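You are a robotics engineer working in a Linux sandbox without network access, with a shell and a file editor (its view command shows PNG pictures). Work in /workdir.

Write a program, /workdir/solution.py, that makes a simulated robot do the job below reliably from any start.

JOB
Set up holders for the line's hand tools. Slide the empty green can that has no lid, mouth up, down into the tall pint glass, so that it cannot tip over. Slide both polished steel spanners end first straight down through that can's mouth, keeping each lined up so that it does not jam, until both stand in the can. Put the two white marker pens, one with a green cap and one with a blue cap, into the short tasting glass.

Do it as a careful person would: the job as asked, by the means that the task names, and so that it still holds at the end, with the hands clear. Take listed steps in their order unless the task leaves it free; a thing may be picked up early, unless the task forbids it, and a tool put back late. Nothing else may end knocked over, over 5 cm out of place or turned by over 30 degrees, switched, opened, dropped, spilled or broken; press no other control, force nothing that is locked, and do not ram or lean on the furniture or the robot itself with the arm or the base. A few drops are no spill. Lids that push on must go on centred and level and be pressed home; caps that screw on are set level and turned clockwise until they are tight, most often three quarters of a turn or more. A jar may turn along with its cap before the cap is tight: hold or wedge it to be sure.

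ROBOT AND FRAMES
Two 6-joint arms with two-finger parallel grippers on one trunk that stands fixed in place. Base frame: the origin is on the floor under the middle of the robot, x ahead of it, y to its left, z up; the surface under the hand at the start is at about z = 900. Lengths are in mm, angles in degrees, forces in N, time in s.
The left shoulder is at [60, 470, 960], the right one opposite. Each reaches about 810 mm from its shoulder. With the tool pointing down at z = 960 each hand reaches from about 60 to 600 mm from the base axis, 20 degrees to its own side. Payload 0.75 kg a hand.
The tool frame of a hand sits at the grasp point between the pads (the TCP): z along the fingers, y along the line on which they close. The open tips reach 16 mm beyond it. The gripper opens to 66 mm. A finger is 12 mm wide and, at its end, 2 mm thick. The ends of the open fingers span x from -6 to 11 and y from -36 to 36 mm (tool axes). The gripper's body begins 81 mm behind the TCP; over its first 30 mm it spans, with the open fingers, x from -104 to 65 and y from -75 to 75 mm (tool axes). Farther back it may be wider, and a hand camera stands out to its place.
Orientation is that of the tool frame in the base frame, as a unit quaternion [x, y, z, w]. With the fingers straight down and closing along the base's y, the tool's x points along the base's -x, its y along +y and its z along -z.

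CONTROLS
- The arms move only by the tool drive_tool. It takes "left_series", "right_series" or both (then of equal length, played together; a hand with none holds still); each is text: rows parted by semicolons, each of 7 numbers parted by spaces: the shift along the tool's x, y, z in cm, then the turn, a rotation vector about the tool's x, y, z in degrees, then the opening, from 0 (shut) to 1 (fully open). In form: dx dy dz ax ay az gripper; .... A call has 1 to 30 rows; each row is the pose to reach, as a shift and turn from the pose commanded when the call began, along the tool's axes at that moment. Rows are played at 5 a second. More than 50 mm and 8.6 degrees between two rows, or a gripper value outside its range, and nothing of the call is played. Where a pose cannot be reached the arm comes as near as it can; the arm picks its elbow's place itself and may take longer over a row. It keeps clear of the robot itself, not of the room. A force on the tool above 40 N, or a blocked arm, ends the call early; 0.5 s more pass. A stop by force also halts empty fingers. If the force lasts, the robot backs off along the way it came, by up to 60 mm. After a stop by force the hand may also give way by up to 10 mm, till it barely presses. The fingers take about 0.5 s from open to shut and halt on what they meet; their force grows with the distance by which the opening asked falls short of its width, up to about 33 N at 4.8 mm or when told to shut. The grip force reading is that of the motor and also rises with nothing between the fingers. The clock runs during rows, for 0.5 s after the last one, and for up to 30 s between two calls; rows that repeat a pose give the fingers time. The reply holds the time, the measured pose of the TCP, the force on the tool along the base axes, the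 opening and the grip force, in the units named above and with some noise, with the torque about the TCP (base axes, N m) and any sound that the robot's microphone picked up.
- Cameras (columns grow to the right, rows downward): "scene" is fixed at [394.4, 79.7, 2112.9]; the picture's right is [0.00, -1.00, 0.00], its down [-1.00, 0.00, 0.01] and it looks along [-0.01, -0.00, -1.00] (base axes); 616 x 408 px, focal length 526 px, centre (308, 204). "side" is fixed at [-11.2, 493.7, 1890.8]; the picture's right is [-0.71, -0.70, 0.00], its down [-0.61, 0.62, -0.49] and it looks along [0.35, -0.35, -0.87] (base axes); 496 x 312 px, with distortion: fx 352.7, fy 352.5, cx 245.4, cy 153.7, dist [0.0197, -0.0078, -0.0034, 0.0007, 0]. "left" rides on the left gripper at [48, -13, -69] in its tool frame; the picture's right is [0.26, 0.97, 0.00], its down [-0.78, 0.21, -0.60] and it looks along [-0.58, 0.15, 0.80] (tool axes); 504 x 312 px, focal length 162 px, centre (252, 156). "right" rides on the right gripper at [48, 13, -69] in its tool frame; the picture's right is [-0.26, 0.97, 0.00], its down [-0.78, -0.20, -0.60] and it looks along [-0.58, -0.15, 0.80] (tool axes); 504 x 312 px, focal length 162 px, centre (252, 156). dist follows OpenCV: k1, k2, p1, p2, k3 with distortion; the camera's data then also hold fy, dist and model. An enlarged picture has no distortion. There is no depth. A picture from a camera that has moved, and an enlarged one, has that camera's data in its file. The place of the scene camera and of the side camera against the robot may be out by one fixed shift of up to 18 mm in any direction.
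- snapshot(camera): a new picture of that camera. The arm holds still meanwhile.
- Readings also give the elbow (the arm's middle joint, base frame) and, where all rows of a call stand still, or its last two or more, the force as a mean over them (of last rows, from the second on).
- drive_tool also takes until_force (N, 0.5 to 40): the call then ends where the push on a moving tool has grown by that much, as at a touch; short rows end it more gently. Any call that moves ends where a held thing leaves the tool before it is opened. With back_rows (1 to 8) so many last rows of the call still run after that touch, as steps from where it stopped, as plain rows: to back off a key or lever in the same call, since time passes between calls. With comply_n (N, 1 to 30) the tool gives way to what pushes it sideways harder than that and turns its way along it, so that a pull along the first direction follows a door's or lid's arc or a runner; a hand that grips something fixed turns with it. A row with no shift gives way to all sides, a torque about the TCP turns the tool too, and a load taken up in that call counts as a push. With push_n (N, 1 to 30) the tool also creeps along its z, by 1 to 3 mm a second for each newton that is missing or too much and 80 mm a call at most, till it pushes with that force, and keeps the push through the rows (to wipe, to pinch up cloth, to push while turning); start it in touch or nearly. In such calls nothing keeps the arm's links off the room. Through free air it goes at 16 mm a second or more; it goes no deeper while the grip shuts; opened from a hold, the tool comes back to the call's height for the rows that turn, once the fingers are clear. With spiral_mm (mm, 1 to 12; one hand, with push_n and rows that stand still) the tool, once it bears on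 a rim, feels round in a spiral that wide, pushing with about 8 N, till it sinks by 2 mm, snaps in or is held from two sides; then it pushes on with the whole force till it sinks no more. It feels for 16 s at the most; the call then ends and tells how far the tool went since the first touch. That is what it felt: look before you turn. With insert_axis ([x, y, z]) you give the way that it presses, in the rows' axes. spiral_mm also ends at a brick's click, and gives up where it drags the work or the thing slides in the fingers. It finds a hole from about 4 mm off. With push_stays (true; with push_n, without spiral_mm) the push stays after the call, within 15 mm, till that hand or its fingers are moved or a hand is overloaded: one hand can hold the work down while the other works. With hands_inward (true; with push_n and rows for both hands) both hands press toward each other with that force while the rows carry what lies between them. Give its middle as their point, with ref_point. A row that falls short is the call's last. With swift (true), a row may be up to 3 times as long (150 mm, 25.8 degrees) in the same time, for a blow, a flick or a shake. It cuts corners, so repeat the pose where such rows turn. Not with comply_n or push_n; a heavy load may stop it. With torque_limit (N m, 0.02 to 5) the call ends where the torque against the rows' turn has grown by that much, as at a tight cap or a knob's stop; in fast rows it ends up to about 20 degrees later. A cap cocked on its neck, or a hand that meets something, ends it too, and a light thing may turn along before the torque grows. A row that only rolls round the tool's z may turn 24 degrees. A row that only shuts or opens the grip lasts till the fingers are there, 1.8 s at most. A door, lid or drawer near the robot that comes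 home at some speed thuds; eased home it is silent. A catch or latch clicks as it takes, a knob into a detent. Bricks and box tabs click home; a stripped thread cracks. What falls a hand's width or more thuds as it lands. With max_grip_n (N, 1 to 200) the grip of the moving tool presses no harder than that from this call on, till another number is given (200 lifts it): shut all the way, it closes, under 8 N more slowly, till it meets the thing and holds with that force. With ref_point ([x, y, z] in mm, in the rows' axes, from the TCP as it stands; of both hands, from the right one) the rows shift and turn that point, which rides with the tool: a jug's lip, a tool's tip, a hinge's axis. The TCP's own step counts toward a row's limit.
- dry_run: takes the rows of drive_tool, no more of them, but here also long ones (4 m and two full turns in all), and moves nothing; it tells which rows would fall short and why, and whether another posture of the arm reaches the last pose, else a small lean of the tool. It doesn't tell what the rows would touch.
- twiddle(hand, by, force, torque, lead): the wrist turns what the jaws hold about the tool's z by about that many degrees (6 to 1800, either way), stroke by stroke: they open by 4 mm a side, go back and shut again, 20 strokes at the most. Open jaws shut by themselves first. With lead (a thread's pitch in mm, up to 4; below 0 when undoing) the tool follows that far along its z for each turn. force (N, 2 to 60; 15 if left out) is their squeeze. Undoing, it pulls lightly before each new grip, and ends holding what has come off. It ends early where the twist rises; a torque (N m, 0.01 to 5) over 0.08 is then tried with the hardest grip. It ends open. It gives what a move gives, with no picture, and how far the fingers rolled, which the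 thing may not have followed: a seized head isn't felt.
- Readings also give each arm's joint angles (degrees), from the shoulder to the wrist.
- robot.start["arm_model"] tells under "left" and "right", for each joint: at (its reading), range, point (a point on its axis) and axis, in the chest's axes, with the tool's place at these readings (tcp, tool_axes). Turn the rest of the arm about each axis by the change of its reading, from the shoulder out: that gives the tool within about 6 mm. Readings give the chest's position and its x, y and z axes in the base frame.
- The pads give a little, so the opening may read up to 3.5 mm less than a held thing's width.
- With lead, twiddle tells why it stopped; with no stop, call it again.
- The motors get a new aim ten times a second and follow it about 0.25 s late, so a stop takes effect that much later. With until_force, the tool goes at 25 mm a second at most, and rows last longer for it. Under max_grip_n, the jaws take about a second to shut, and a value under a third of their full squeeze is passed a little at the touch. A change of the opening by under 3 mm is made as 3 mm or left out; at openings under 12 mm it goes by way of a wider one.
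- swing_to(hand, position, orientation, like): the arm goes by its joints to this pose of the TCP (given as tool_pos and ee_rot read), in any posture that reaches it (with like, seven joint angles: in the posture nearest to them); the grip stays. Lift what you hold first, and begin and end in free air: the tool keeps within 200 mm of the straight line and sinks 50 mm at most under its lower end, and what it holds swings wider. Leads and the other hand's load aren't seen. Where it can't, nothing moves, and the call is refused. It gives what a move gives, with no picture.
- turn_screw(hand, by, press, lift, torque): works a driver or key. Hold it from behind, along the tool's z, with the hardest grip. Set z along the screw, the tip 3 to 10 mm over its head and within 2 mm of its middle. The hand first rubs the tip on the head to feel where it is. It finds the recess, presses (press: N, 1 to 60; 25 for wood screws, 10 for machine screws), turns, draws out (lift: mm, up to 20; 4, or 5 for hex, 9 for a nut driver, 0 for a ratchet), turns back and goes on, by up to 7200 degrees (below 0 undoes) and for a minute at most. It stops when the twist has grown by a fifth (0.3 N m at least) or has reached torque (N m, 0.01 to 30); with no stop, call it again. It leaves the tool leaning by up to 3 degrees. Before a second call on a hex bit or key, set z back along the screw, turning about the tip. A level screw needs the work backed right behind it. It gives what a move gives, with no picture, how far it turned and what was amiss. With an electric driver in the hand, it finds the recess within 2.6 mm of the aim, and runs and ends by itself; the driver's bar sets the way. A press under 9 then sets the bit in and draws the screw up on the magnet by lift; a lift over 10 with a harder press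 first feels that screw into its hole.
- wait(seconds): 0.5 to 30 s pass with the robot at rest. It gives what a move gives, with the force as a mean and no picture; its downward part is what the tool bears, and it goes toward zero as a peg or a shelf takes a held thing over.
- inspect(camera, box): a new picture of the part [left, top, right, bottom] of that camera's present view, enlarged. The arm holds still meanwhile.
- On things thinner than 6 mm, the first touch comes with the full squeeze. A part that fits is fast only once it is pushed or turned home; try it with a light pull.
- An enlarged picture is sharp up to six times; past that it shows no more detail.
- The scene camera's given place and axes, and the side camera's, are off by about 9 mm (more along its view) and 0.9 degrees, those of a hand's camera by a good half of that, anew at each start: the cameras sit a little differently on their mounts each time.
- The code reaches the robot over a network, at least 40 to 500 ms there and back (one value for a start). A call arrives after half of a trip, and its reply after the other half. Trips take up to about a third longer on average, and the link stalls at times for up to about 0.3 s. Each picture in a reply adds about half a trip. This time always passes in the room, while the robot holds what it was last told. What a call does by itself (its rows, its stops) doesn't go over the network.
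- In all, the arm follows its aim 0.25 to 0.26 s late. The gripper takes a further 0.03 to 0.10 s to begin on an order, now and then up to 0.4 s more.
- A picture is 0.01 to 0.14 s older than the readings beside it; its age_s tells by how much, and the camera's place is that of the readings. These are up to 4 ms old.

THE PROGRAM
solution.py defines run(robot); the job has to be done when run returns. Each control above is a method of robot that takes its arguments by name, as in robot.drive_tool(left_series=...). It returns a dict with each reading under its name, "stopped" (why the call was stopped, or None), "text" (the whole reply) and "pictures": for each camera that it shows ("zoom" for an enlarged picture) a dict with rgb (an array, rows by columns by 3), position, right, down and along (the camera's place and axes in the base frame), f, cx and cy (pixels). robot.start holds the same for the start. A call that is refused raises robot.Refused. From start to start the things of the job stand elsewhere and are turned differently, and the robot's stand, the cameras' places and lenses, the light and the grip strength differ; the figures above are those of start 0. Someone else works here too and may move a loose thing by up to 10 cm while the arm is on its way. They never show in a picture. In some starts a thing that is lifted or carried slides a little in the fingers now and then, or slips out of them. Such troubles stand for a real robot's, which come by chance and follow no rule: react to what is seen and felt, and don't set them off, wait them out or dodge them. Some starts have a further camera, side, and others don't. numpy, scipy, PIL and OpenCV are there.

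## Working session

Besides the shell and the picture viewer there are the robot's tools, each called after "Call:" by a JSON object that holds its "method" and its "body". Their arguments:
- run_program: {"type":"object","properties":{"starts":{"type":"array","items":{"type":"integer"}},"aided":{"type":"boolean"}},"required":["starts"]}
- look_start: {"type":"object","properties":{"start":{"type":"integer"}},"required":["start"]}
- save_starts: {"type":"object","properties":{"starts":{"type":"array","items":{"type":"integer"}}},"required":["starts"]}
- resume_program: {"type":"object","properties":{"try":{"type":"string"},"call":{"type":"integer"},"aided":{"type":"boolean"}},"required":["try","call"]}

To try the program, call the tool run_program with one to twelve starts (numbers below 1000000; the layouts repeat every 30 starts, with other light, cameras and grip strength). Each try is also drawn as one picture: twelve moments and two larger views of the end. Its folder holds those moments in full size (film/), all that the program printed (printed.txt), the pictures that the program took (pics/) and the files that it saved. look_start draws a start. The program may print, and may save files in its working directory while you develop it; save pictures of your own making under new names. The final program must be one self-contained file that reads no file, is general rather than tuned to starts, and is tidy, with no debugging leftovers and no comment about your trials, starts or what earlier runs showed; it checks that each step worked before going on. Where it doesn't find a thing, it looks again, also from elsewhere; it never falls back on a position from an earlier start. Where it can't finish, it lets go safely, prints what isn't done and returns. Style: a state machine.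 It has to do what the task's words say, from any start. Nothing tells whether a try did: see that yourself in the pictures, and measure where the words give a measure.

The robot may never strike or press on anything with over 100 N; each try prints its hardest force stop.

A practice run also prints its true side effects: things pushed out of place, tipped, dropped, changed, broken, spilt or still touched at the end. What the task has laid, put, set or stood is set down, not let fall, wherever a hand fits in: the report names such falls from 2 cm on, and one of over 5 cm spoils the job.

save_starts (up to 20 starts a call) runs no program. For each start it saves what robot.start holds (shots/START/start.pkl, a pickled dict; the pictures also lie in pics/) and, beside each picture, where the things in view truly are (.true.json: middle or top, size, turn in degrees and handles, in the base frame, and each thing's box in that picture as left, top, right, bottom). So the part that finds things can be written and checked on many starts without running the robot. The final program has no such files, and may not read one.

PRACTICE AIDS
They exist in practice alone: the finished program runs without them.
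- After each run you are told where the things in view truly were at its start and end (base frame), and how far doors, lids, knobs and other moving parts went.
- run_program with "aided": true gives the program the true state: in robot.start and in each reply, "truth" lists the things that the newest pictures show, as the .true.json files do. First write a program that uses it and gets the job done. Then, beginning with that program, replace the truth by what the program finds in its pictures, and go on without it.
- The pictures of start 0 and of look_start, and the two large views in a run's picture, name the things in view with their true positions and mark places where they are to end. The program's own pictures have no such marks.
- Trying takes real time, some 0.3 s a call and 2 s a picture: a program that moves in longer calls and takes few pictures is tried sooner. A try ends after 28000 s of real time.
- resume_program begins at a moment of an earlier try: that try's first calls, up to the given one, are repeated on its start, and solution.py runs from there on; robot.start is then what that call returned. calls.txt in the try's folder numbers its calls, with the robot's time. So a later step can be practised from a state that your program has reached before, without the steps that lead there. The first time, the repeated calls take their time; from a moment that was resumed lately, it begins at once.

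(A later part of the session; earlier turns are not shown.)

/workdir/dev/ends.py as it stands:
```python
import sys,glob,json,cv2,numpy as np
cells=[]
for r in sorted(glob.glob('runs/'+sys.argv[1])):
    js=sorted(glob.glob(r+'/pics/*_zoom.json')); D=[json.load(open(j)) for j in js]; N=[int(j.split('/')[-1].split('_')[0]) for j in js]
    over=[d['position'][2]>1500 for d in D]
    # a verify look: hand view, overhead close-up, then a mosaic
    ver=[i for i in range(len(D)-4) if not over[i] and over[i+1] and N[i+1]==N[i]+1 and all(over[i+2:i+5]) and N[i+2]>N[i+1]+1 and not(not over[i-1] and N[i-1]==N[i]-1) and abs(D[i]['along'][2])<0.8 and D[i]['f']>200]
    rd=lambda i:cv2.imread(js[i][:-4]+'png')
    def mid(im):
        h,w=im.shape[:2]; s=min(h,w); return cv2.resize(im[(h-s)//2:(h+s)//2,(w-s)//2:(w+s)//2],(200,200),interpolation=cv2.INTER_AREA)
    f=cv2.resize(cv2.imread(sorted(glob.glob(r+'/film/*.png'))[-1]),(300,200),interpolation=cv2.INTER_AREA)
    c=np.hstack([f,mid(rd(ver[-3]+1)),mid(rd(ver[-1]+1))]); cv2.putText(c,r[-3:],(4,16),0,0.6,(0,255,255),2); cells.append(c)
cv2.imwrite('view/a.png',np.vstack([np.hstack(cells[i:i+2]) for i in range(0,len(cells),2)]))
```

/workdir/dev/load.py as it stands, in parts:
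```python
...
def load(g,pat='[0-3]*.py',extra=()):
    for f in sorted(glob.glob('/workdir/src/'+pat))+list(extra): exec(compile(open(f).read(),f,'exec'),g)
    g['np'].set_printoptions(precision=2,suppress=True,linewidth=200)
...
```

View /workdir/view/a.png

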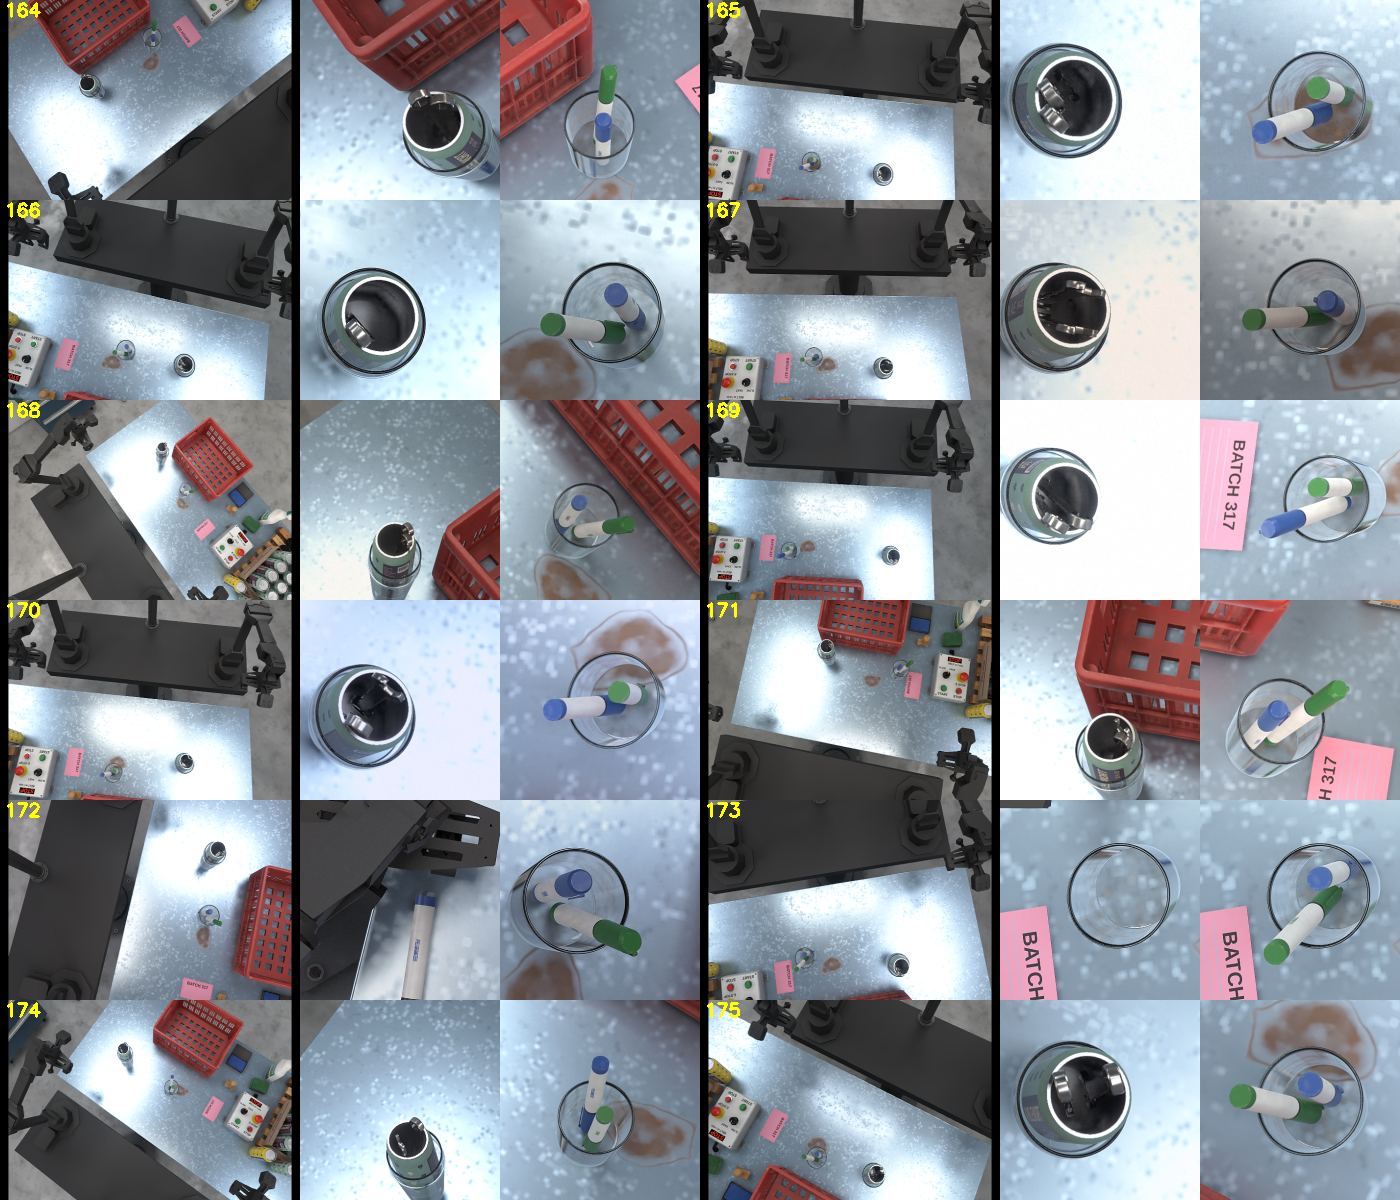

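```bash
cd /workdir; cat > dev/cans.py <<'E'
import sys,glob,json,cv2,numpy as np
out=[]
for a in sys.argv[1:]:
    r,x,y=a.split(':'); P=np.array([float(x),float(y),1105.]); best=None
    for j in sorted(glob.glob(f'runs/{r}/pics/*_zoom.json'))[-6:]:
        d=json.load(open(j)); v=P-d['position']; im=cv2.imread(j[:-4]+'png')
        if d['position'][2]<1500: continue
        u=np.array([d['cx']+d['f']*v@d['right']/(v@d['along']),d['cy']+d['f']*v@d['down']/(v@d['along'])])
        m=min(u[0],u[1],im.shape[1]-u[0],im.shape[0]-u[1])
        if best is None or m>best[0]: best=(m,im,u)
    c=cv2.resize(cv2.getRectSubPix(best[1],(170,170),tuple(map(float,best[2]))),(340,340),interpolation=cv2.INTER_CUBIC)
    cv2.putText(c,r[-3:],(4,16),0,0.6,(0,255,255),2); out.append(c)
cv2.imwrite('view/a.png',np.hstack(out))
E
python3 dev/cans.py 040_start166:585:210 040_start172:535:203 040_start173:611:223
```

```text
(no output)
```

View /workdir/view/a.png

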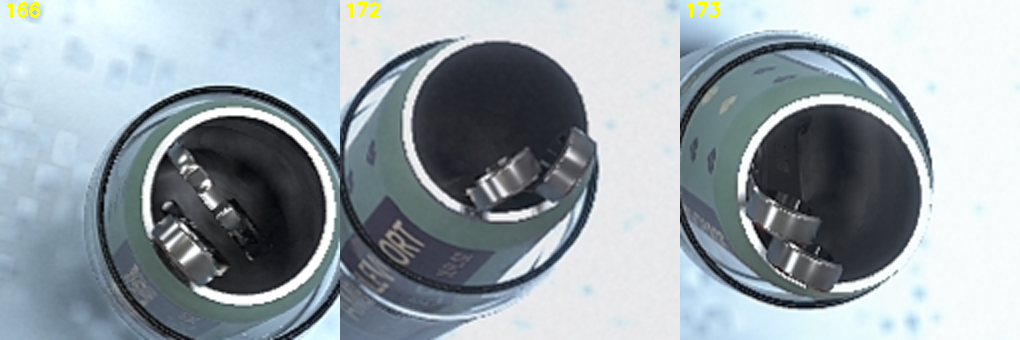

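```bash
cd /workdir && cmp solution.py final_040.py.txt && echo same && wc -l solution.py && grep -n "truth\|open(\|import " solution.py | head -20
```

```text
same
2066 solution.py
15:import bisect
16:import collections
17:import copy
18:import enum
19:import itertools
20:import math
21:from dataclasses import dataclass, replace
23:import cv2
24:import numpy as np
25:from scipy.optimize import least_squares
26:from scipy.spatial.transform import Rotation
```

Call:
{"method": "run_program", "body": {"starts": [176,177,178,179,180,181,182,183,184,185,186,187], "aided": false}}

```text
start 176: the program ran to its end; ended at 838 s after 420 calls; force stops 0; side effects: none; picture: runs/041_start176/film.png
truly, at the start (base frame, mm): open can middle [437.0, -6.0, 977.0], turned 77.0 degrees; sample glass middle [620.0, 158.0, 975.0], turned 14.0 degrees; spanner middle [419.0, 145.0, 904.0], turned 95.0 degrees; rail spanner middle [333.0, 286.0, 904.0], turned -102.0 degrees; marker pen middle [461.0, -259.0, 909.0], turned -17.0 degrees; tasting glass middle [600.0, -123.0, 946.0], turned -122.0 degrees; marker pen middle [465.0, -133.0, 909.0], turned -141.0 degrees; can tab middle [585.0, -669.0, 1054.0], turned to -0.0 degrees (shut 0.0, open 85.0); pilsner can middle [574.0, -670.0, 978.0], turned -85.0 degrees; green start button middle [650.0, -493.0, 967.0], slid to -0.0 (shut 0.0, open 5.0); red stop button middle [650.0, -567.0, 967.0], slid to -0.0 (shut 0.0, open 5.0); batch card middle [650.0, -360.0, 901.0], turned 0.0 degrees
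truly, at the end (base frame, mm): open can middle [620.0, 161.0, 1024.0], turned 111.0 degrees; sample glass middle [620.0, 158.0, 975.0], turned 14.0 degrees; spanner middle [606.0, 171.0, 1037.0], turned 87.0 degrees; rail spanner middle [628.0, 158.0, 1037.0], turned 173.0 degrees; marker pen middle [615.0, -140.0, 979.0], turned 125.0 degrees; tasting glass middle [600.0, -123.0, 946.0], turned -122.0 degrees; marker pen middle [590.0, -112.0, 979.0], turned 14.0 degrees; can tab middle [585.0, -669.0, 1054.0], turned to -0.0 degrees (shut 0.0, open 85.0); pilsner can middle [574.0, -670.0, 978.0], turned -85.0 degrees; green start button middle [650.0, -493.0, 967.0], slid to -0.0 (shut 0.0, open 5.0); red stop button middle [650.0, -567.0, 967.0], slid to -0.0 (shut 0.0, open 5.0)
truly, parts that move: can tab turns from 0 (shut) to 85 (open) degrees: -0 at the start, -0 to -0 on the way, -0 at the end; green start button slides from 0 (shut) to 5 (open) mm: -0 at the start, -0 to -0 on the way, -0 at the end; red stop button slides from 0 (shut) to 5 (open) mm: -0 at the start, -0 to -0 on the way, -0 at the end; speed dial turns from -60 (shut) to 60 (open) degrees: 0 at the start, 0 to 0 on the way, 0 at the end; emergency stop slides from 0 (shut) to 7 (open) mm: 0 at the start, 0 to 0 on the way, 0 at the end
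done

start 177: the program ran to its end; ended at 745 s after 424 calls; force stops 0; side effects: none; picture: runs/041_start177/film.png
truly, at the start (base frame, mm): open can middle [485.0, -21.0, 977.0], turned 145.0 degrees; sample glass middle [580.0, 272.0, 975.0], turned 107.0 degrees; spanner middle [447.0, 157.0, 904.0], turned 69.0 degrees; rail spanner middle [299.0, 194.0, 904.0], turned 42.0 degrees; marker pen middle [438.0, -180.0, 909.0], turned 122.0 degrees; tasting glass middle [606.0, -245.0, 946.0], turned -62.0 degrees; marker pen middle [279.0, -84.0, 909.0], turned 91.0 degrees; pilsner can middle [524.0, -670.0, 978.0], turned -85.0 degrees; green start button middle [600.0, -493.0, 967.0], slid to -0.0 (shut 0.0, open 5.0); red stop button middle [600.0, -567.0, 967.0], slid to -0.0 (shut 0.0, open 5.0); can tab middle [520.0, -780.0, 1054.0], turned to -0.0 degrees (shut 0.0, open 85.0); speed dial middle [663.0, -496.0, 971.0], turned to 0.0 degrees (shut -60.0, open 60.0); batch card middle [600.0, -360.0, 901.0], turned 0.0 degrees; emergency stop middle [665.0, -574.0, 985.0], slid to 0.0 (shut 0.0, open 7.0); dark ale can middle [612.0, -711.0, 1023.0], turned 28.0 degrees; dark ale can middle [524.0, -790.0, 978.0], turned -50.0 degrees
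truly, at the end (base frame, mm): open can middle [579.0, 272.0, 1024.0], turned 177.0 degrees; sample glass middle [580.0, 272.0, 975.0], turned 107.0 degrees; spanner middle [571.0, 267.0, 1036.0], turned 119.0 degrees; rail spanner middle [586.0, 266.0, 1037.0], turned 147.0 degrees; marker pen middle [618.0, -265.0, 980.0], turned 121.0 degrees; tasting glass middle [606.0, -245.0, 946.0], turned -62.0 degrees; marker pen middle [597.0, -232.0, 979.0], turned 5.0 degrees; pilsner can middle [524.0, -670.0, 978.0], turned -85.0 degrees; green start button middle [600.0, -493.0, 967.0], slid to -0.0 (shut 0.0, open 5.0); red stop button middle [600.0, -567.0, 967.0], slid to -0.0 (shut 0.0, open 5.0); can tab middle [520.0, -780.0, 1054.0], turned to -0.0 degrees (shut 0.0, open 85.0); speed dial middle [663.0, -496.0, 971.0], turned to 0.0 degrees (shut -60.0, open 60.0); batch card middle [600.0, -360.0, 901.0], turned 0.0 degrees; emergency stop middle [665.0, -574.0, 985.0], slid to 0.0 (shut 0.0, open 7.0); dark ale can middle [612.0, -711.0, 1023.0], turned 28.0 degrees; dark ale can middle [524.0, -790.0, 978.0], turned -50.0 degrees
truly, parts that move: green start button slides from 0 (shut) to 5 (open) mm: -0 at the start, -0 to -0 on the way, -0 at the end; red stop button slides from 0 (shut) to 5 (open) mm: -0 at the start, -0 to -0 on the way, -0 at the end; can tab turns from 0 (shut) to 85 (open) degrees: -0 at the start, -0 to -0 on the way, -0 at the end; speed dial turns from -60 (shut) to 60 (open) degrees: 0 at the start, 0 to 0 on the way, 0 at the end; emergency stop slides from 0 (shut) to 7 (open) mm: 0 at the start, 0 to 0 on the way, 0 at the end
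done

start 178: the program ran to its end; ended at 819 s after 451 calls; force stops 0; side effects: none; picture: runs/041_start178/film.png
truly, at the start (base frame, mm): open can middle [467.0, -35.0, 977.0], turned -157.0 degrees; sample glass middle [571.0, 1.0, 975.0], turned 179.0 degrees; spanner middle [488.0, 177.0, 904.0], turned 164.0 degrees; rail spanner middle [329.0, 52.0, 904.0], turned 37.0 degrees; marker pen middle [440.0, -366.0, 909.0], turned 28.0 degrees; tasting glass middle [638.0, -114.0, 946.0], turned -133.0 degrees; marker pen middle [297.0, -341.0, 909.0], turned -24.0 degrees; can tab middle [535.0, -719.0, 1054.0], turned to -0.0 degrees (shut 0.0, open 85.0); green start button middle [600.0, -543.0, 967.0], slid to -0.0 (shut 0.0, open 5.0); pilsner can middle [524.0, -720.0, 978.0], turned -85.0 degrees; red stop button middle [600.0, -617.0, 967.0], slid to -0.0 (shut 0.0, open 5.0); batch card middle [600.0, -410.0, 901.0], turned 0.0 degrees; speed dial middle [663.0, -546.0, 971.0], turned to 0.0 degrees (shut -60.0, open 60.0); emergency stop middle [665.0, -624.0, 985.0], slid to 0.0 (shut 0.0, open 7.0)
truly, at the end (base frame, mm): open can middle [570.0, 3.0, 1024.0], turned -150.0 degrees; sample glass middle [571.0, 1.0, 975.0], turned 179.0 degrees; spanner middle [560.0, 15.0, 1037.0], turned 50.0 degrees; rail spanner middle [577.0, -4.0, 1037.0], turned 140.0 degrees; marker pen middle [652.0, -135.0, 979.0], turned -63.0 degrees; tasting glass middle [638.0, -114.0, 946.0], turned -133.0 degrees; marker pen middle [629.0, -103.0, 980.0], turned 26.0 degrees; can tab middle [535.0, -719.0, 1054.0], turned to -0.0 degrees (shut 0.0, open 85.0); green start button middle [600.0, -543.0, 967.0], slid to -0.0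 (shut 0.0, open 5.0); pilsner can middle [524.0, -720.0, 978.0], turned -85.0 degrees; red stop button middle [600.0, -617.0, 967.0], slid to -0.0 (shut 0.0, open 5.0); batch card middle [600.0, -410.0, 901.0], turned 0.0 degrees; speed dial middle [663.0, -546.0, 971.0], turned to 0.0 degrees (shut -60.0, open 60.0); emergency stop middle [665.0, -624.0, 985.0], slid to 0.0 (shut 0.0, open 7.0)
truly, parts that move: can tab turns from 0 (shut) to 85 (open) degrees: -0 at the start, -0 to -0 on the way, -0 at the end; green start button slides from 0 (shut) to 5 (open) mm: -0 at the start, -0 to -0 on the way, -0 at the end; red stop button slides from 0 (shut) to 5 (open) mm: -0 at the start, -0 to -0 on the way, -0 at the end; speed dial turns from -60 (shut) to 60 (open) degrees: 0 at the start, 0 to 0 on the way, 0 at the end; emergency stop slides from 0 (shut) to 7 (open) mm: 0 at the start, 0 to 0 on the way, 0 at the end
done

start 179: the program ran to its end; ended at 883 s after 497 calls; force stops 0; side effects: none; picture: runs/041_start179/film.png
truly, at the start (base frame, mm): open can middle [441.0, 55.0, 977.0], turned -162.0 degrees; sample glass middle [642.0, 182.0, 975.0], turned 139.0 degrees; spanner middle [483.0, 239.0, 904.0], turned -108.0 degrees; rail spanner middle [304.0, 208.0, 904.0], turned 39.0 degrees; marker pen middle [473.0, -89.0, 909.0], turned 69.0 degrees; tasting glass middle [572.0, -92.0, 946.0], turned 85.0 degrees; marker pen middle [309.0, -180.0, 909.0], turned 130.0 degrees; can tab middle [535.0, -619.0, 1054.0], turned to -0.0 degrees (shut 0.0, open 85.0); pilsner can middle [524.0, -620.0, 978.0], turned -85.0 degrees; green start button middle [600.0, -443.0, 967.0], slid to -0.0 (shut 0.0, open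 5.0); can tab middle [520.0, -730.0, 1054.0], turned to -0.0 degrees (shut 0.0, open 85.0); red stop button middle [600.0, -517.0, 967.0], slid to -0.0 (shut 0.0, open 5.0); can tab middle [608.0, -652.0, 1099.0], turned to -0.0 degrees (shut 0.0, open 85.0); dark ale can middle [612.0, -661.0, 1023.0], turned 28.0 degrees; dark ale can middle [524.0, -740.0, 978.0], turned -50.0 degrees; emergency stop middle [665.0, -524.0, 985.0], slid to 0.0 (shut 0.0, open 7.0)
truly, at the end (base frame, mm): open can middle [643.0, 182.0, 1024.0], turned -136.0 degrees; sample glass middle [642.0, 182.0, 975.0], turned 139.0 degrees; spanner middle [639.0, 184.0, 1037.0], turned 145.0 degrees; rail spanner middle [649.0, 176.0, 1037.0], turned -51.0 degrees; marker pen middle [561.0, -80.0, 980.0], turned 9.0 degrees; tasting glass middle [572.0, -92.0, 946.0], turned 85.0 degrees; marker pen middle [588.0, -108.0, 979.0], turned 132.0 degrees; can tab middle [535.0, -619.0, 1054.0], turned to -0.0 degrees (shut 0.0, open 85.0); pilsner can middle [524.0, -620.0, 978.0], turned -85.0 degrees; green start button middle [600.0, -443.0, 967.0], slid to -0.0 (shut 0.0, open 5.0); red stop button middle [600.0, -517.0, 967.0], slid to -0.0 (shut 0.0, open 5.0); can tab middle [608.0, -652.0, 1099.0], turned to -0.0 degrees (shut 0.0, open 85.0); dark ale can middle [612.0, -661.0, 1023.0], turned 28.0 degrees; dark ale can middle [524.0, -740.0, 978.0], turned -50.0 degrees; emergency stop middle [665.0, -524.0, 985.0], slid to 0.0 (shut 0.0, open 7.0); speed dial middle [663.0, -446.0, 971.0], turned to 0.0 degrees (shut -60.0, open 60.0)
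truly, parts that move: can tab turns from 0 (shut) to 85 (open) degrees: -0 at the start, -0 to -0 on the way, -0 at the end; green start button slides from 0 (shut) to 5 (open) mm: -0 at the start, -0 to -0 on the way, -0 at the end; can tab turns from 0 (shut) to 85 (open) degrees: -0 at the start, -0 to -0 on the way, -0 at the end; red stop button slides from 0 (shut) to 5 (open) mm: -0 at the start, -0 to -0 on the way, -0 at the end; can tab turns from 0 (shut) to 85 (open) degrees: -0 at the start, -0 to -0 on the way, -0 at the end; emergency stop slides from 0 (shut) to 7 (open) mm: 0 at the start, 0 to 0 on the way, 0 at the end; speed dial turns from -60 (shut) to 60 (open) degrees: 0 at the start, 0 to 0 on the way, 0 at the end; can tab turns from 0 (shut) to 85 (open) degrees: -0 at the start, -0 to -0 on the way, -0 at the end
grasp: the left arm was stopped: stopped in row 7 (left hand): the held thing left the tool; the commanded pose is now the measured one
approach: the spanner is no longer where it was
grasp: the left arm was stopped: stopped in row 9 (left hand): the held thing left the tool; the commanded pose is now the measured one
grasp: the right arm was stopped: stopped in row 6 (right hand): the held thing left the tool; the commanded pose is now the measured one
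done

start 180: the program ran to its end; ended at 682 s after 425 calls; force stops 0; side effects: none; picture: runs/041_start180/film.png
truly, at the start (base frame, mm): open can middle [479.0, 148.0, 977.0], turned 120.0 degrees; sample glass middle [623.0, 344.0, 975.0], turned -19.0 degrees; spanner middle [457.0, 340.0, 904.0], turned 178.0 degrees; rail spanner middle [274.0, 404.0, 904.0], turned -85.0 degrees; marker pen middle [322.0, -22.0, 909.0], turned 46.0 degrees; tasting glass middle [536.0, -100.0, 946.0], turned -37.0 degrees; marker pen middle [318.0, -191.0, 909.0], turned -79.0 degrees; can tab middle [535.0, -619.0, 1054.0], turned to -0.0 degrees (shut 0.0, open 85.0); pilsner can middle [524.0, -620.0, 978.0], turned -85.0 degrees; green start button middle [600.0, -443.0, 967.0], slid to -0.0 (shut 0.0, open 5.0); red stop button middle [600.0, -517.0, 967.0], slid to -0.0 (shut 0.0, open 5.0); dark ale can middle [612.0, -661.0, 1023.0], turned 28.0 degrees; dark ale can middle [524.0, -740.0, 978.0], turned -50.0 degrees; emergency stop middle [665.0, -524.0, 985.0], slid to 0.0 (shut 0.0, open 7.0); speed dial middle [663.0, -446.0, 971.0], turned to 0.0 degrees (shut -60.0, open 60.0); dark ale can middle [612.0, -728.0, 1023.0], turned -3.0 degrees
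truly, at the end (base frame, mm): open can middle [621.0, 343.0, 1024.0], turned 172.0 degrees; sample glass middle [623.0, 344.0, 975.0], turned -19.0 degrees; spanner middle [607.0, 346.0, 1036.0], turned 60.0 degrees; rail spanner middle [625.0, 332.0, 1037.0], turned 127.0 degrees; marker pen middle [555.0, -114.0, 980.0], turned 139.0 degrees; tasting glass middle [536.0, -100.0, 946.0], turned -37.0 degrees; marker pen middle [525.0, -92.0, 980.0], turned 23.0 degrees; can tab middle [535.0, -619.0, 1054.0], turned to -0.0 degrees (shut 0.0, open 85.0); pilsner can middle [524.0, -620.0, 978.0], turned -85.0 degrees; green start button middle [600.0, -443.0, 967.0], slid to -0.0 (shut 0.0, open 5.0); red stop button middle [600.0, -517.0, 967.0], slid to -0.0 (shut 0.0, open 5.0); dark ale can middle [612.0, -661.0, 1023.0], turned 28.0 degrees; dark ale can middle [524.0, -740.0, 978.0], turned -50.0 degrees; emergency stop middle [665.0, -524.0, 985.0], slid to 0.0 (shut 0.0, open 7.0); speed dial middle [663.0, -446.0, 971.0], turned to 0.0 degrees (shut -60.0, open 60.0); dark ale can middle [612.0, -728.0, 1023.0], turned -3.0 degrees
truly, parts that move: can tab turns from 0 (shut) to 85 (open) degrees: -0 at the start, -0 to -0 on the way, -0 at the end; green start button slides from 0 (shut) to 5 (open) mm: -0 at the start, -0 to -0 on the way, -0 at the end; red stop button slides from 0 (shut) to 5 (open) mm: -0 at the start, -0 to -0 on the way, -0 at the end; emergency stop slides from 0 (shut) to 7 (open) mm: 0 at the start, 0 to 0 on the way, 0 at the end; speed dial turns from -60 (shut) to 60 (open) degrees: 0 at the start, 0 to 0 on the way, 0 at the end; can tab turns from 0 (shut) to 85 (open) degrees: -0 at the start, -0 to -0 on the way,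 -0 at the end; can tab turns from 0 (shut) to 85 (open) degrees: -0 at the start, -0 to -0 on the way, -0 at the end
done

start 181: the program ran to its end; ended at 752 s after 445 calls; force stops 0; side effects: none; picture: runs/041_start181/film.png
truly, at the start (base frame, mm): open can middle [379.0, 41.0, 977.0], turned 103.0 degrees; sample glass middle [568.0, 277.0, 975.0], turned -150.0 degrees; spanner middle [431.0, 221.0, 904.0], turned -59.0 degrees; rail spanner middle [314.0, 332.0, 904.0], turned -90.0 degrees; marker pen middle [484.0, -275.0, 909.0], turned 103.0 degrees; tasting glass middle [606.0, -60.0, 946.0], turned 50.0 degrees; marker pen middle [366.0, -91.0, 909.0], turned -78.0 degrees; can tab middle [535.0, -619.0, 1054.0], turned to -0.0 degrees (shut 0.0, open 85.0); pilsner can middle [524.0, -620.0, 978.0], turned -85.0 degrees; green start button middle [600.0, -443.0, 967.0], slid to -0.0 (shut 0.0, open 5.0); red stop button middle [600.0, -517.0, 967.0], slid to -0.0 (shut 0.0, open 5.0); dark ale can middle [612.0, -661.0, 1023.0], turned 28.0 degrees; dark ale can middle [524.0, -740.0, 978.0], turned -50.0 degrees; emergency stop middle [665.0, -524.0, 985.0], slid to 0.0 (shut 0.0, open 7.0); speed dial middle [663.0, -446.0, 971.0], turned to 0.0 degrees (shut -60.0, open 60.0); dark ale can middle [612.0, -728.0, 1023.0], turned -3.0 degrees
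truly, at the end (base frame, mm): open can middle [568.0, 276.0, 1024.0], turned 161.0 degrees; sample glass middle [568.0, 277.0, 975.0], turned -150.0 degrees; spanner middle [579.0, 273.0, 1037.0], turned 171.0 degrees; rail spanner middle [564.0, 270.0, 1036.0], turned 132.0 degrees; marker pen middle [620.0, -79.0, 979.0], turned 130.0 degrees; tasting glass middle [606.0, -60.0, 946.0], turned 50.0 degrees; marker pen middle [597.0, -55.0, 980.0], turned -25.0 degrees; can tab middle [535.0, -619.0, 1054.0], turned to -0.0 degrees (shut 0.0, open 85.0); pilsner can middle [524.0, -620.0, 978.0], turned -85.0 degrees; green start button middle [600.0, -443.0, 967.0], slid to -0.0 (shut 0.0, open 5.0); red stop button middle [600.0, -517.0, 967.0], slid to -0.0 (shut 0.0, open 5.0); dark ale can middle [612.0, -661.0, 1023.0], turned 28.0 degrees; dark ale can middle [524.0, -740.0, 978.0], turned -50.0 degrees; emergency stop middle [665.0, -524.0, 985.0], slid to 0.0 (shut 0.0, open 7.0); speed dial middle [663.0, -446.0, 971.0], turned to 0.0 degrees (shut -60.0, open 60.0); dark ale can middle [612.0, -728.0, 1023.0], turned -3.0 degrees
truly, parts that move: can tab turns from 0 (shut) to 85 (open) degrees: -0 at the start, -0 to -0 on the way, -0 at the end; green start button slides from 0 (shut) to 5 (open) mm: -0 at the start, -0 to -0 on the way, -0 at the end; red stop button slides from 0 (shut) to 5 (open) mm: -0 at the start, -0 to -0 on the way, -0 at the end; emergency stop slides from 0 (shut) to 7 (open) mm: 0 at the start, 0 to 0 on the way, 0 at the end; speed dial turns from -60 (shut) to 60 (open) degrees: 0 at the start, 0 to 0 on the way, 0 at the end
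grasp: the left arm was stopped: stopped in row 7 (left hand): the held thing left the tool; the commanded pose is now the measured one
grasp: the left arm was stopped: stopped in row 8 (left hand): the held thing left the tool; the commanded pose is now the measured one
done

start 182: the program ran to its end; ended at 723 s after 453 calls; force stops 0; side effects: none; picture: runs/041_start182/film.png
truly, at the start (base frame, mm): open can middle [452.0, 96.0, 977.0], turned 178.0 degrees; sample glass middle [519.0, 225.0, 975.0], turned 3.0 degrees; spanner middle [496.0, 324.0, 904.0], turned 164.0 degrees; rail spanner middle [300.0, 269.0, 904.0], turned -63.0 degrees; marker pen middle [443.0, -80.0, 909.0], turned -171.0 degrees; tasting glass middle [621.0, 7.0, 946.0], turned -117.0 degrees; marker pen middle [319.0, 27.0, 909.0], turned 157.0 degrees; can tab middle [535.0, -569.0, 1054.0], turned to -0.0 degrees (shut 0.0, open 85.0); pilsner can middle [524.0, -570.0, 978.0], turned -85.0 degrees; can tab middle [608.0, -602.0, 1099.0], turned to -0.0 degrees (shut 0.0, open 85.0); red stop button middle [600.0, -467.0, 967.0], slid to -0.0 (shut 0.0, open 5.0); dark ale can middle [524.0, -690.0, 978.0], turned -50.0 degrees; green start button middle [600.0, -393.0, 967.0], slid to -0.0 (shut 0.0, open 5.0); dark ale can middle [612.0, -611.0, 1023.0], turned 28.0 degrees; can tab middle [601.0, -678.0, 1099.0], turned to -0.0 degrees (shut 0.0, open 85.0); dark ale can middle [612.0, -678.0, 1023.0], turned -3.0 degrees
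truly, at the end (base frame, mm): open can middle [520.0, 228.0, 1024.0], turned -170.0 degrees; sample glass middle [520.0, 228.0, 975.0], turned 3.0 degrees; spanner middle [509.0, 234.0, 1037.0], turned 56.0 degrees; rail spanner middle [529.0, 222.0, 1037.0], turned 139.0 degrees; marker pen middle [612.0, -4.0, 980.0], turned -13.0 degrees; tasting glass middle [621.0, 7.0, 946.0], turned -117.0 degrees; marker pen middle [632.0, 28.0, 979.0], turned 61.0 degrees; can tab middle [535.0, -569.0, 1054.0], turned to -0.0 degrees (shut 0.0, open 85.0); pilsner can middle [524.0, -570.0, 978.0], turned -85.0 degrees; can tab middle [608.0, -602.0, 1099.0], turned to -0.0 degrees (shut 0.0, open 85.0); red stop button middle [600.0, -467.0, 967.0], slid to -0.0 (shut 0.0, open 5.0); dark ale can middle [524.0, -690.0, 978.0], turned -50.0 degrees; green start button middle [600.0, -393.0, 967.0], slid to -0.0 (shut 0.0, open 5.0); dark ale can middle [612.0, -611.0, 1023.0], turned 28.0 degrees; can tab middle [601.0, -678.0, 1099.0], turned to -0.0 degrees (shut 0.0, open 85.0); dark ale can middle [612.0, -678.0, 1023.0], turned -3.0 degrees
truly, parts that move: can tab turns from 0 (shut) to 85 (open) degrees: -0 at the start, -0 to -0 on the way, -0 at the end; can tab turns from 0 (shut) to 85 (open) degrees: -0 at the start, -0 to -0 on the way, -0 at the end; red stop button slides from 0 (shut) to 5 (open) mm: -0 at the start, -0 to -0 on the way, -0 at the end; green start button slides from 0 (shut) to 5 (open) mm: -0 at the start, -0 to -0 on the way, -0 at the end; can tab turns from 0 (shut) to 85 (open) degrees: -0 at the start, -0 to -0 on the way, -0 at the end; speed dial turns from -60 (shut) to 60 (open) degrees: 0 at the start, 0 to 0 on the way,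 0 at the end; emergency stop slides from 0 (shut) to 7 (open) mm: 0 at the start, 0 to 0 on the way, 0 at the end; can tab turns from 0 (shut) to 85 (open) degrees: -0 at the start, -0 to -0 on the way, -0 at the end
done

start 183: the program ran to its end; ended at 798 s after 496 calls; force stops 0; side effects: none; picture: runs/041_start183/film.png
truly, at the start (base frame, mm): open can middle [469.0, 39.0, 977.0], turned -84.0 degrees; sample glass middle [634.0, 240.0, 975.0], turned 101.0 degrees; spanner middle [487.0, 190.0, 904.0], turned -150.0 degrees; rail spanner middle [308.0, 245.0, 904.0], turned 73.0 degrees; marker pen middle [359.0, -304.0, 909.0], turned 56.0 degrees; tasting glass middle [632.0, -98.0, 946.0], turned -24.0 degrees; marker pen middle [312.0, -154.0, 909.0], turned 144.0 degrees; can tab middle [535.0, -619.0, 1054.0], turned to -0.0 degrees (shut 0.0, open 85.0); pilsner can middle [524.0, -620.0, 978.0], turned -85.0 degrees; green start button middle [600.0, -443.0, 967.0], slid to -0.0 (shut 0.0, open 5.0); red stop button middle [600.0, -517.0, 967.0], slid to -0.0 (shut 0.0, open 5.0); can tab middle [608.0, -652.0, 1099.0], turned to -0.0 degrees (shut 0.0, open 85.0); dark ale can middle [612.0, -661.0, 1023.0], turned 28.0 degrees; dark ale can middle [524.0, -740.0, 978.0], turned -50.0 degrees; emergency stop middle [665.0, -524.0, 985.0], slid to 0.0 (shut 0.0, open 7.0); speed dial middle [663.0, -446.0, 971.0], turned to 0.0 degrees (shut -60.0, open 60.0)
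truly, at the end (base frame, mm): open can middle [633.0, 237.0, 1024.0], turned -31.0 degrees; sample glass middle [634.0, 240.0, 975.0], turned 101.0 degrees; spanner middle [618.0, 233.0, 1037.0], turned -111.0 degrees; rail spanner middle [641.0, 231.0, 1037.0], turned 156.0 degrees; marker pen middle [647.0, -116.0, 979.0], turned 127.0 degrees; tasting glass middle [632.0, -98.0, 946.0], turned -24.0 degrees; marker pen middle [622.0, -90.0, 980.0], turned 22.0 degrees; can tab middle [535.0, -619.0, 1054.0], turned to -0.0 degrees (shut 0.0, open 85.0); pilsner can middle [524.0, -620.0, 978.0], turned -85.0 degrees; green start button middle [600.0, -443.0, 967.0], slid to -0.0 (shut 0.0, open 5.0); red stop button middle [600.0, -517.0, 967.0], slid to -0.0 (shut 0.0, open 5.0); can tab middle [608.0, -652.0, 1099.0], turned to -0.0 degrees (shut 0.0, open 85.0); dark ale can middle [612.0, -661.0, 1023.0], turned 28.0 degrees; dark ale can middle [524.0, -740.0, 978.0], turned -50.0 degrees; emergency stop middle [665.0, -524.0, 985.0], slid to 0.0 (shut 0.0, open 7.0); speed dial middle [663.0, -446.0, 971.0], turned to 0.0 degrees (shut -60.0, open 60.0)
truly, parts that move: can tab turns from 0 (shut) to 85 (open) degrees: -0 at the start, -0 to -0 on the way, -0 at the end; green start button slides from 0 (shut) to 5 (open) mm: -0 at the start, -0 to -0 on the way, -0 at the end; red stop button slides from 0 (shut) to 5 (open) mm: -0 at the start, -0 to -0 on the way, -0 at the end; can tab turns from 0 (shut) to 85 (open) degrees: -0 at the start, -0 to -0 on the way, -0 at the end; emergency stop slides from 0 (shut) to 7 (open) mm: 0 at the start, 0 to 0 on the way, 0 at the end; speed dial turns from -60 (shut) to 60 (open) degrees: 0 at the start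, 0 to 0 on the way, 0 at the end; can tab turns from 0 (shut) to 85 (open) degrees: -0 at the start, -0 to -0 on the way, -0 at the end
done

start 184: the program ran to its end; ended at 737 s after 447 calls; force stops 0; side effects: none; picture: runs/041_start184/film.png
truly, at the start (base frame, mm): open can middle [521.0, 97.0, 977.0], turned -166.0 degrees; sample glass middle [672.0, 116.0, 975.0], turned 153.0 degrees; spanner middle [504.0, 340.0, 904.0], turned -40.0 degrees; rail spanner middle [344.0, 194.0, 904.0], turned 109.0 degrees; marker pen middle [525.0, -234.0, 909.0], turned -19.0 degrees; tasting glass middle [599.0, -72.0, 946.0], turned 124.0 degrees; marker pen middle [411.0, 16.0, 909.0], turned 85.0 degrees; can tab middle [585.0, -669.0, 1054.0], turned to -0.0 degrees (shut 0.0, open 85.0); pilsner can middle [574.0, -670.0, 978.0], turned -85.0 degrees; green start button middle [650.0, -493.0, 967.0], slid to -0.0 (shut 0.0, open 5.0); red stop button middle [650.0, -567.0, 967.0], slid to -0.0 (shut 0.0, open 5.0); batch card middle [650.0, -360.0, 901.0], turned 0.0 degrees
truly, at the end (base frame, mm): open can middle [672.0, 118.0, 1024.0], turned -128.0 degrees; sample glass middle [672.0, 116.0, 975.0], turned 153.0 degrees; spanner middle [678.0, 111.0, 1037.0], turned 151.0 degrees; rail spanner middle [666.0, 118.0, 1036.0], turned 156.0 degrees; marker pen middle [617.0, -86.0, 979.0], turned 137.0 degrees; tasting glass middle [599.0, -72.0, 946.0], turned 124.0 degrees; marker pen middle [588.0, -65.0, 980.0], turned 45.0 degrees; can tab middle [585.0, -669.0, 1054.0], turned to -0.0 degrees (shut 0.0, open 85.0); pilsner can middle [574.0, -670.0, 978.0], turned -85.0 degrees; green start button middle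 [650.0, -493.0, 967.0], slid to -0.0 (shut 0.0, open 5.0); red stop button middle [650.0, -567.0, 967.0], slid to -0.0 (shut 0.0, open 5.0)
truly, parts that move: can tab turns from 0 (shut) to 85 (open) degrees: -0 at the start, -0 to -0 on the way, -0 at the end; green start button slides from 0 (shut) to 5 (open) mm: -0 at the start, -0 to -0 on the way, -0 at the end; red stop button slides from 0 (shut) to 5 (open) mm: -0 at the start, -0 to -0 on the way, -0 at the end; speed dial turns from -60 (shut) to 60 (open) degrees: 0 at the start, 0 to 0 on the way, 0 at the end; emergency stop slides from 0 (shut) to 7 (open) mm: 0 at the start, 0 to 0 on the way, 0 at the end
approach: the pen is no longer where it was
done

start 185: the program ran to its end; ended at 690 s after 447 calls; force stops 0; side effects: none; picture: runs/041_start185/film.png
truly, at the start (base frame, mm): open can middle [323.0, -41.0, 977.0], turned -16.0 degrees; sample glass middle [544.0, 159.0, 975.0], turned -9.0 degrees; spanner middle [380.0, 213.0, 904.0], turned -89.0 degrees; rail spanner middle [316.0, 228.0, 904.0], turned -97.0 degrees; marker pen middle [426.0, -283.0, 909.0], turned -48.0 degrees; tasting glass middle [509.0, -124.0, 946.0], turned 133.0 degrees; marker pen middle [319.0, -269.0, 909.0], turned -111.0 degrees; pilsner can middle [524.0, -670.0, 978.0], turned -85.0 degrees; green start button middle [600.0, -493.0, 967.0], slid to -0.0 (shut 0.0, open 5.0); red stop button middle [600.0, -567.0, 967.0], slid to -0.0 (shut 0.0, open 5.0); speed dial middle [663.0, -496.0, 971.0], turned to 0.0 degrees (shut -60.0, open 60.0); batch card middle [600.0, -360.0, 901.0], turned 0.0 degrees; emergency stop middle [665.0, -574.0, 985.0], slid to 0.0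 (shut 0.0, open 7.0); dark ale can middle [612.0, -711.0, 1023.0], turned 28.0 degrees; dark ale can middle [524.0, -790.0, 978.0], turned -50.0 degrees
truly, at the end (base frame, mm): open can middle [544.0, 158.0, 1024.0], turned 16.0 degrees; sample glass middle [544.0, 159.0, 975.0], turned -9.0 degrees; spanner middle [538.0, 149.0, 1037.0], turned 120.0 degrees; rail spanner middle [550.0, 152.0, 1037.0], turned 133.0 degrees; marker pen middle [526.0, -138.0, 979.0], turned 137.0 degrees; tasting glass middle [509.0, -124.0, 946.0], turned 133.0 degrees; marker pen middle [498.0, -115.0, 979.0], turned 39.0 degrees; pilsner can middle [524.0, -670.0, 978.0], turned -85.0 degrees; green start button middle [600.0, -493.0, 967.0], slid to -0.0 (shut 0.0, open 5.0); red stop button middle [600.0, -567.0, 967.0], slid to -0.0 (shut 0.0, open 5.0); speed dial middle [663.0, -496.0, 971.0], turned to 0.0 degrees (shut -60.0, open 60.0); batch card middle [600.0, -360.0, 901.0], turned 0.0 degrees; emergency stop middle [665.0, -574.0, 985.0], slid to 0.0 (shut 0.0, open 7.0); dark ale can middle [612.0, -711.0, 1023.0], turned 28.0 degrees; dark ale can middle [524.0, -790.0, 978.0], turned -50.0 degrees
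truly, parts that move: green start button slides from 0 (shut) to 5 (open) mm: -0 at the start, -0 to -0 on the way, -0 at the end; red stop button slides from 0 (shut) to 5 (open) mm: -0 at the start, -0 to -0 on the way, -0 at the end; speed dial turns from -60 (shut) to 60 (open) degrees: 0 at the start, 0 to 0 on the way, 0 at the end; emergency stop slides from 0 (shut) to 7 (open) mm: 0 at the start, 0 to 0 on the way, 0 at the end; can tab turns from 0 (shut) to 85 (open) degrees: -0 at the start, -0 to -0 on the way, -0 at the end; can tab turns from 0 (shut) to 85 (open) degrees: -0 at the start, -0 to -0 on the way, -0 at the end
grasp: the right arm was stopped: stopped in row 11 (right hand): the held thing left the tool; the commanded pose is now the measured one
done

start 186: the program ran to its end; ended at 665 s after 427 calls; force stops 0; side effects: none; picture: runs/041_start186/film.png
truly, at the start (base frame, mm): open can middle [379.0, -17.0, 977.0], turned 164.0 degrees; sample glass middle [585.0, 281.0, 975.0], turned 145.0 degrees; spanner middle [416.0, 324.0, 904.0], turned 85.0 degrees; rail spanner middle [327.0, 146.0, 904.0], turned -89.0 degrees; marker pen middle [422.0, -225.0, 909.0], turned -108.0 degrees; tasting glass middle [501.0, -90.0, 946.0], turned -172.0 degrees; marker pen middle [305.0, -197.0, 909.0], turned -108.0 degrees; can tab middle [535.0, -619.0, 1054.0], turned to -0.0 degrees (shut 0.0, open 85.0); pilsner can middle [524.0, -620.0, 978.0], turned -85.0 degrees; green start button middle [600.0, -443.0, 967.0], slid to -0.0 (shut 0.0, open 5.0); red stop button middle [600.0, -517.0, 967.0], slid to -0.0 (shut 0.0, open 5.0); can tab middle [608.0, -652.0, 1099.0], turned to -0.0 degrees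 (shut 0.0, open 85.0); dark ale can middle [612.0, -661.0, 1023.0], turned 28.0 degrees; emergency stop middle [665.0, -524.0, 985.0], slid to 0.0 (shut 0.0, open 7.0); speed dial middle [663.0, -446.0, 971.0], turned to 0.0 degrees (shut -60.0, open 60.0); batch card middle [600.0, -310.0, 901.0], turned 0.0 degrees
truly, at the end (base frame, mm): open can middle [585.0, 279.0, 1024.0], turned -130.0 degrees; sample glass middle [585.0, 282.0, 975.0], turned 145.0 degrees; spanner middle [594.0, 276.0, 1037.0], turned 155.0 degrees; rail spanner middle [580.0, 272.0, 1036.0], turned 125.0 degrees; marker pen middle [493.0, -85.0, 980.0], turned 2.0 degrees; tasting glass middle [501.0, -90.0, 946.0], turned -171.0 degrees; marker pen middle [519.0, -105.0, 980.0], turned 141.0 degrees; can tab middle [535.0, -619.0, 1054.0], turned to -0.0 degrees (shut 0.0, open 85.0); pilsner can middle [524.0, -620.0, 978.0], turned -85.0 degrees; green start button middle [600.0, -443.0, 967.0], slid to -0.0 (shut 0.0, open 5.0); red stop button middle [600.0, -517.0, 967.0], slid to -0.0 (shut 0.0, open 5.0); dark ale can middle [612.0, -661.0, 1023.0], turned 28.0 degrees; emergency stop middle [665.0, -524.0, 985.0], slid to 0.0 (shut 0.0, open 7.0); speed dial middle [663.0, -446.0, 971.0], turned to 0.0 degrees (shut -60.0, open 60.0); can tab middle [673.0, -671.0, 1099.0], turned to -0.0 degrees (shut 0.0, open 85.0); dark ale can middle [612.0, -728.0, 1023.0], turned -3.0 degrees
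truly, parts that move: can tab turns from 0 (shut) to 85 (open) degrees: -0 at the start, -0 to -0 on the way, -0 at the end; green start button slides from 0 (shut) to 5 (open) mm: -0 at the start, -0 to -0 on the way, -0 at the end; red stop button slides from 0 (shut) to 5 (open) mm: -0 at the start, -0 to -0 on the way, -0 at the end; can tab turns from 0 (shut) to 85 (open) degrees: -0 at the start, -0 to -0 on the way, -0 at the end; emergency stop slides from 0 (shut) to 7 (open) mm: 0 at the start, 0 to 0 on the way, 0 at the end; speed dial turns from -60 (shut) to 60 (open) degrees: 0 at the start, 0 to 0 on the way, 0 at the end; can tab turns from 0 (shut) to 85 (open) degrees: -0 at the start, -0 to -0 on the way, -0 at the end; can tab turns from 0 (shut) to 85 (open) degrees: -0 at the start, -0 to -0 on the way, -0 at the end
grasp: the left arm was stopped: stopped in row 6 (left hand): the held thing left the tool; the commanded pose is now the measured one
done

start 187: the program ran to its end; ended at 806 s after 522 calls; force stops 0; side effects: none; picture: runs/041_start187/film.png
truly, at the start (base frame, mm): open can middle [478.0, 25.0, 977.0], turned -169.0 degrees; sample glass middle [635.0, 180.0, 975.0], turned 117.0 degrees; spanner middle [444.0, 201.0, 904.0], turned -95.0 degrees; rail spanner middle [320.0, 309.0, 904.0], turned 138.0 degrees; marker pen middle [462.0, -245.0, 909.0], turned 175.0 degrees; tasting glass middle [601.0, -177.0, 946.0], turned -46.0 degrees; marker pen middle [373.0, 1.0, 909.0], turned -88.0 degrees; can tab middle [535.0, -619.0, 1054.0], turned to -0.0 degrees (shut 0.0, open 85.0); pilsner can middle [524.0, -620.0, 978.0], turned -85.0 degrees; green start button middle [600.0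, -443.0, 967.0], slid to -0.0 (shut 0.0, open 5.0); red stop button middle [600.0, -517.0, 967.0], slid to -0.0 (shut 0.0, open 5.0); dark ale can middle [612.0, -661.0, 1023.0], turned 28.0 degrees; dark ale can middle [524.0, -740.0, 978.0], turned -50.0 degrees; emergency stop middle [665.0, -524.0, 985.0], slid to 0.0 (shut 0.0, open 7.0); speed dial middle [663.0, -446.0, 971.0], turned to 0.0 degrees (shut -60.0, open 60.0); batch card middle [600.0, -310.0, 901.0], turned 0.0 degrees
truly, at the end (base frame, mm): open can middle [635.0, 179.0, 1024.0], turned -122.0 degrees; sample glass middle [635.0, 180.0, 975.0], turned 117.0 degrees; spanner middle [642.0, 171.0, 1037.0], turned 129.0 degrees; rail spanner middle [635.0, 181.0, 1037.0], turned -28.0 degrees; marker pen middle [618.0, -196.0, 979.0], turned -41.0 degrees; tasting glass middle [601.0, -177.0, 946.0], turned -46.0 degrees; marker pen middle [593.0, -170.0, 980.0], turned 14.0 degrees; can tab middle [535.0, -619.0, 1054.0], turned to -0.0 degrees (shut 0.0, open 85.0); pilsner can middle [524.0, -620.0, 978.0], turned -85.0 degrees; green start button middle [600.0, -443.0, 967.0], slid to -0.0 (shut 0.0, open 5.0); red stop button middle [600.0, -517.0, 967.0], slid to -0.0 (shut 0.0, open 5.0); dark ale can middle [612.0, -661.0, 1023.0], turned 28.0 degrees; dark ale can middle [524.0, -740.0, 978.0], turned -50.0 degrees; emergency stop middle [665.0, -524.0, 985.0], slid to 0.0 (shut 0.0, open 7.0); speed dial middle [663.0, -446.0, 971.0], turned to 0.0 degrees (shut -60.0, open 60.0); dark ale can middle [612.0, -728.0, 1023.0], turned -3.0 degrees
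truly, parts that move: can tab turns from 0 (shut) to 85 (open) degrees: -0 at the start, -0 to -0 on the way, -0 at the end; green start button slides from 0 (shut) to 5 (open) mm: -0 at the start, -0 to -0 on the way, -0 at the end; red stop button slides from 0 (shut) to 5 (open) mm: -0 at the start, -0 to -0 on the way, -0 at the end; emergency stop slides from 0 (shut) to 7 (open) mm: 0 at the start, 0 to 0 on the way, 0 at the end; speed dial turns from -60 (shut) to 60 (open) degrees: 0 at the start, 0 to 0 on the way, 0 at the end
grasp: the left arm was stopped: stopped in row 7 (left hand): the held thing left the tool; the commanded pose is now the measured one
grasp: the left arm was stopped: stopped in row 11 (left hand): the held thing left the tool; the commanded pose is now the measured one
approach: the spanner is no longer where it was
done
```

```bash
cd /workdir && python3 dev/ends.py '041_*' && cp view/a.png view/ends041.png && ls -la view/ends041.png
```

```text
-rw-r--r-- 1 agent agent 2536834 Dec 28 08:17 view/ends041.png
```

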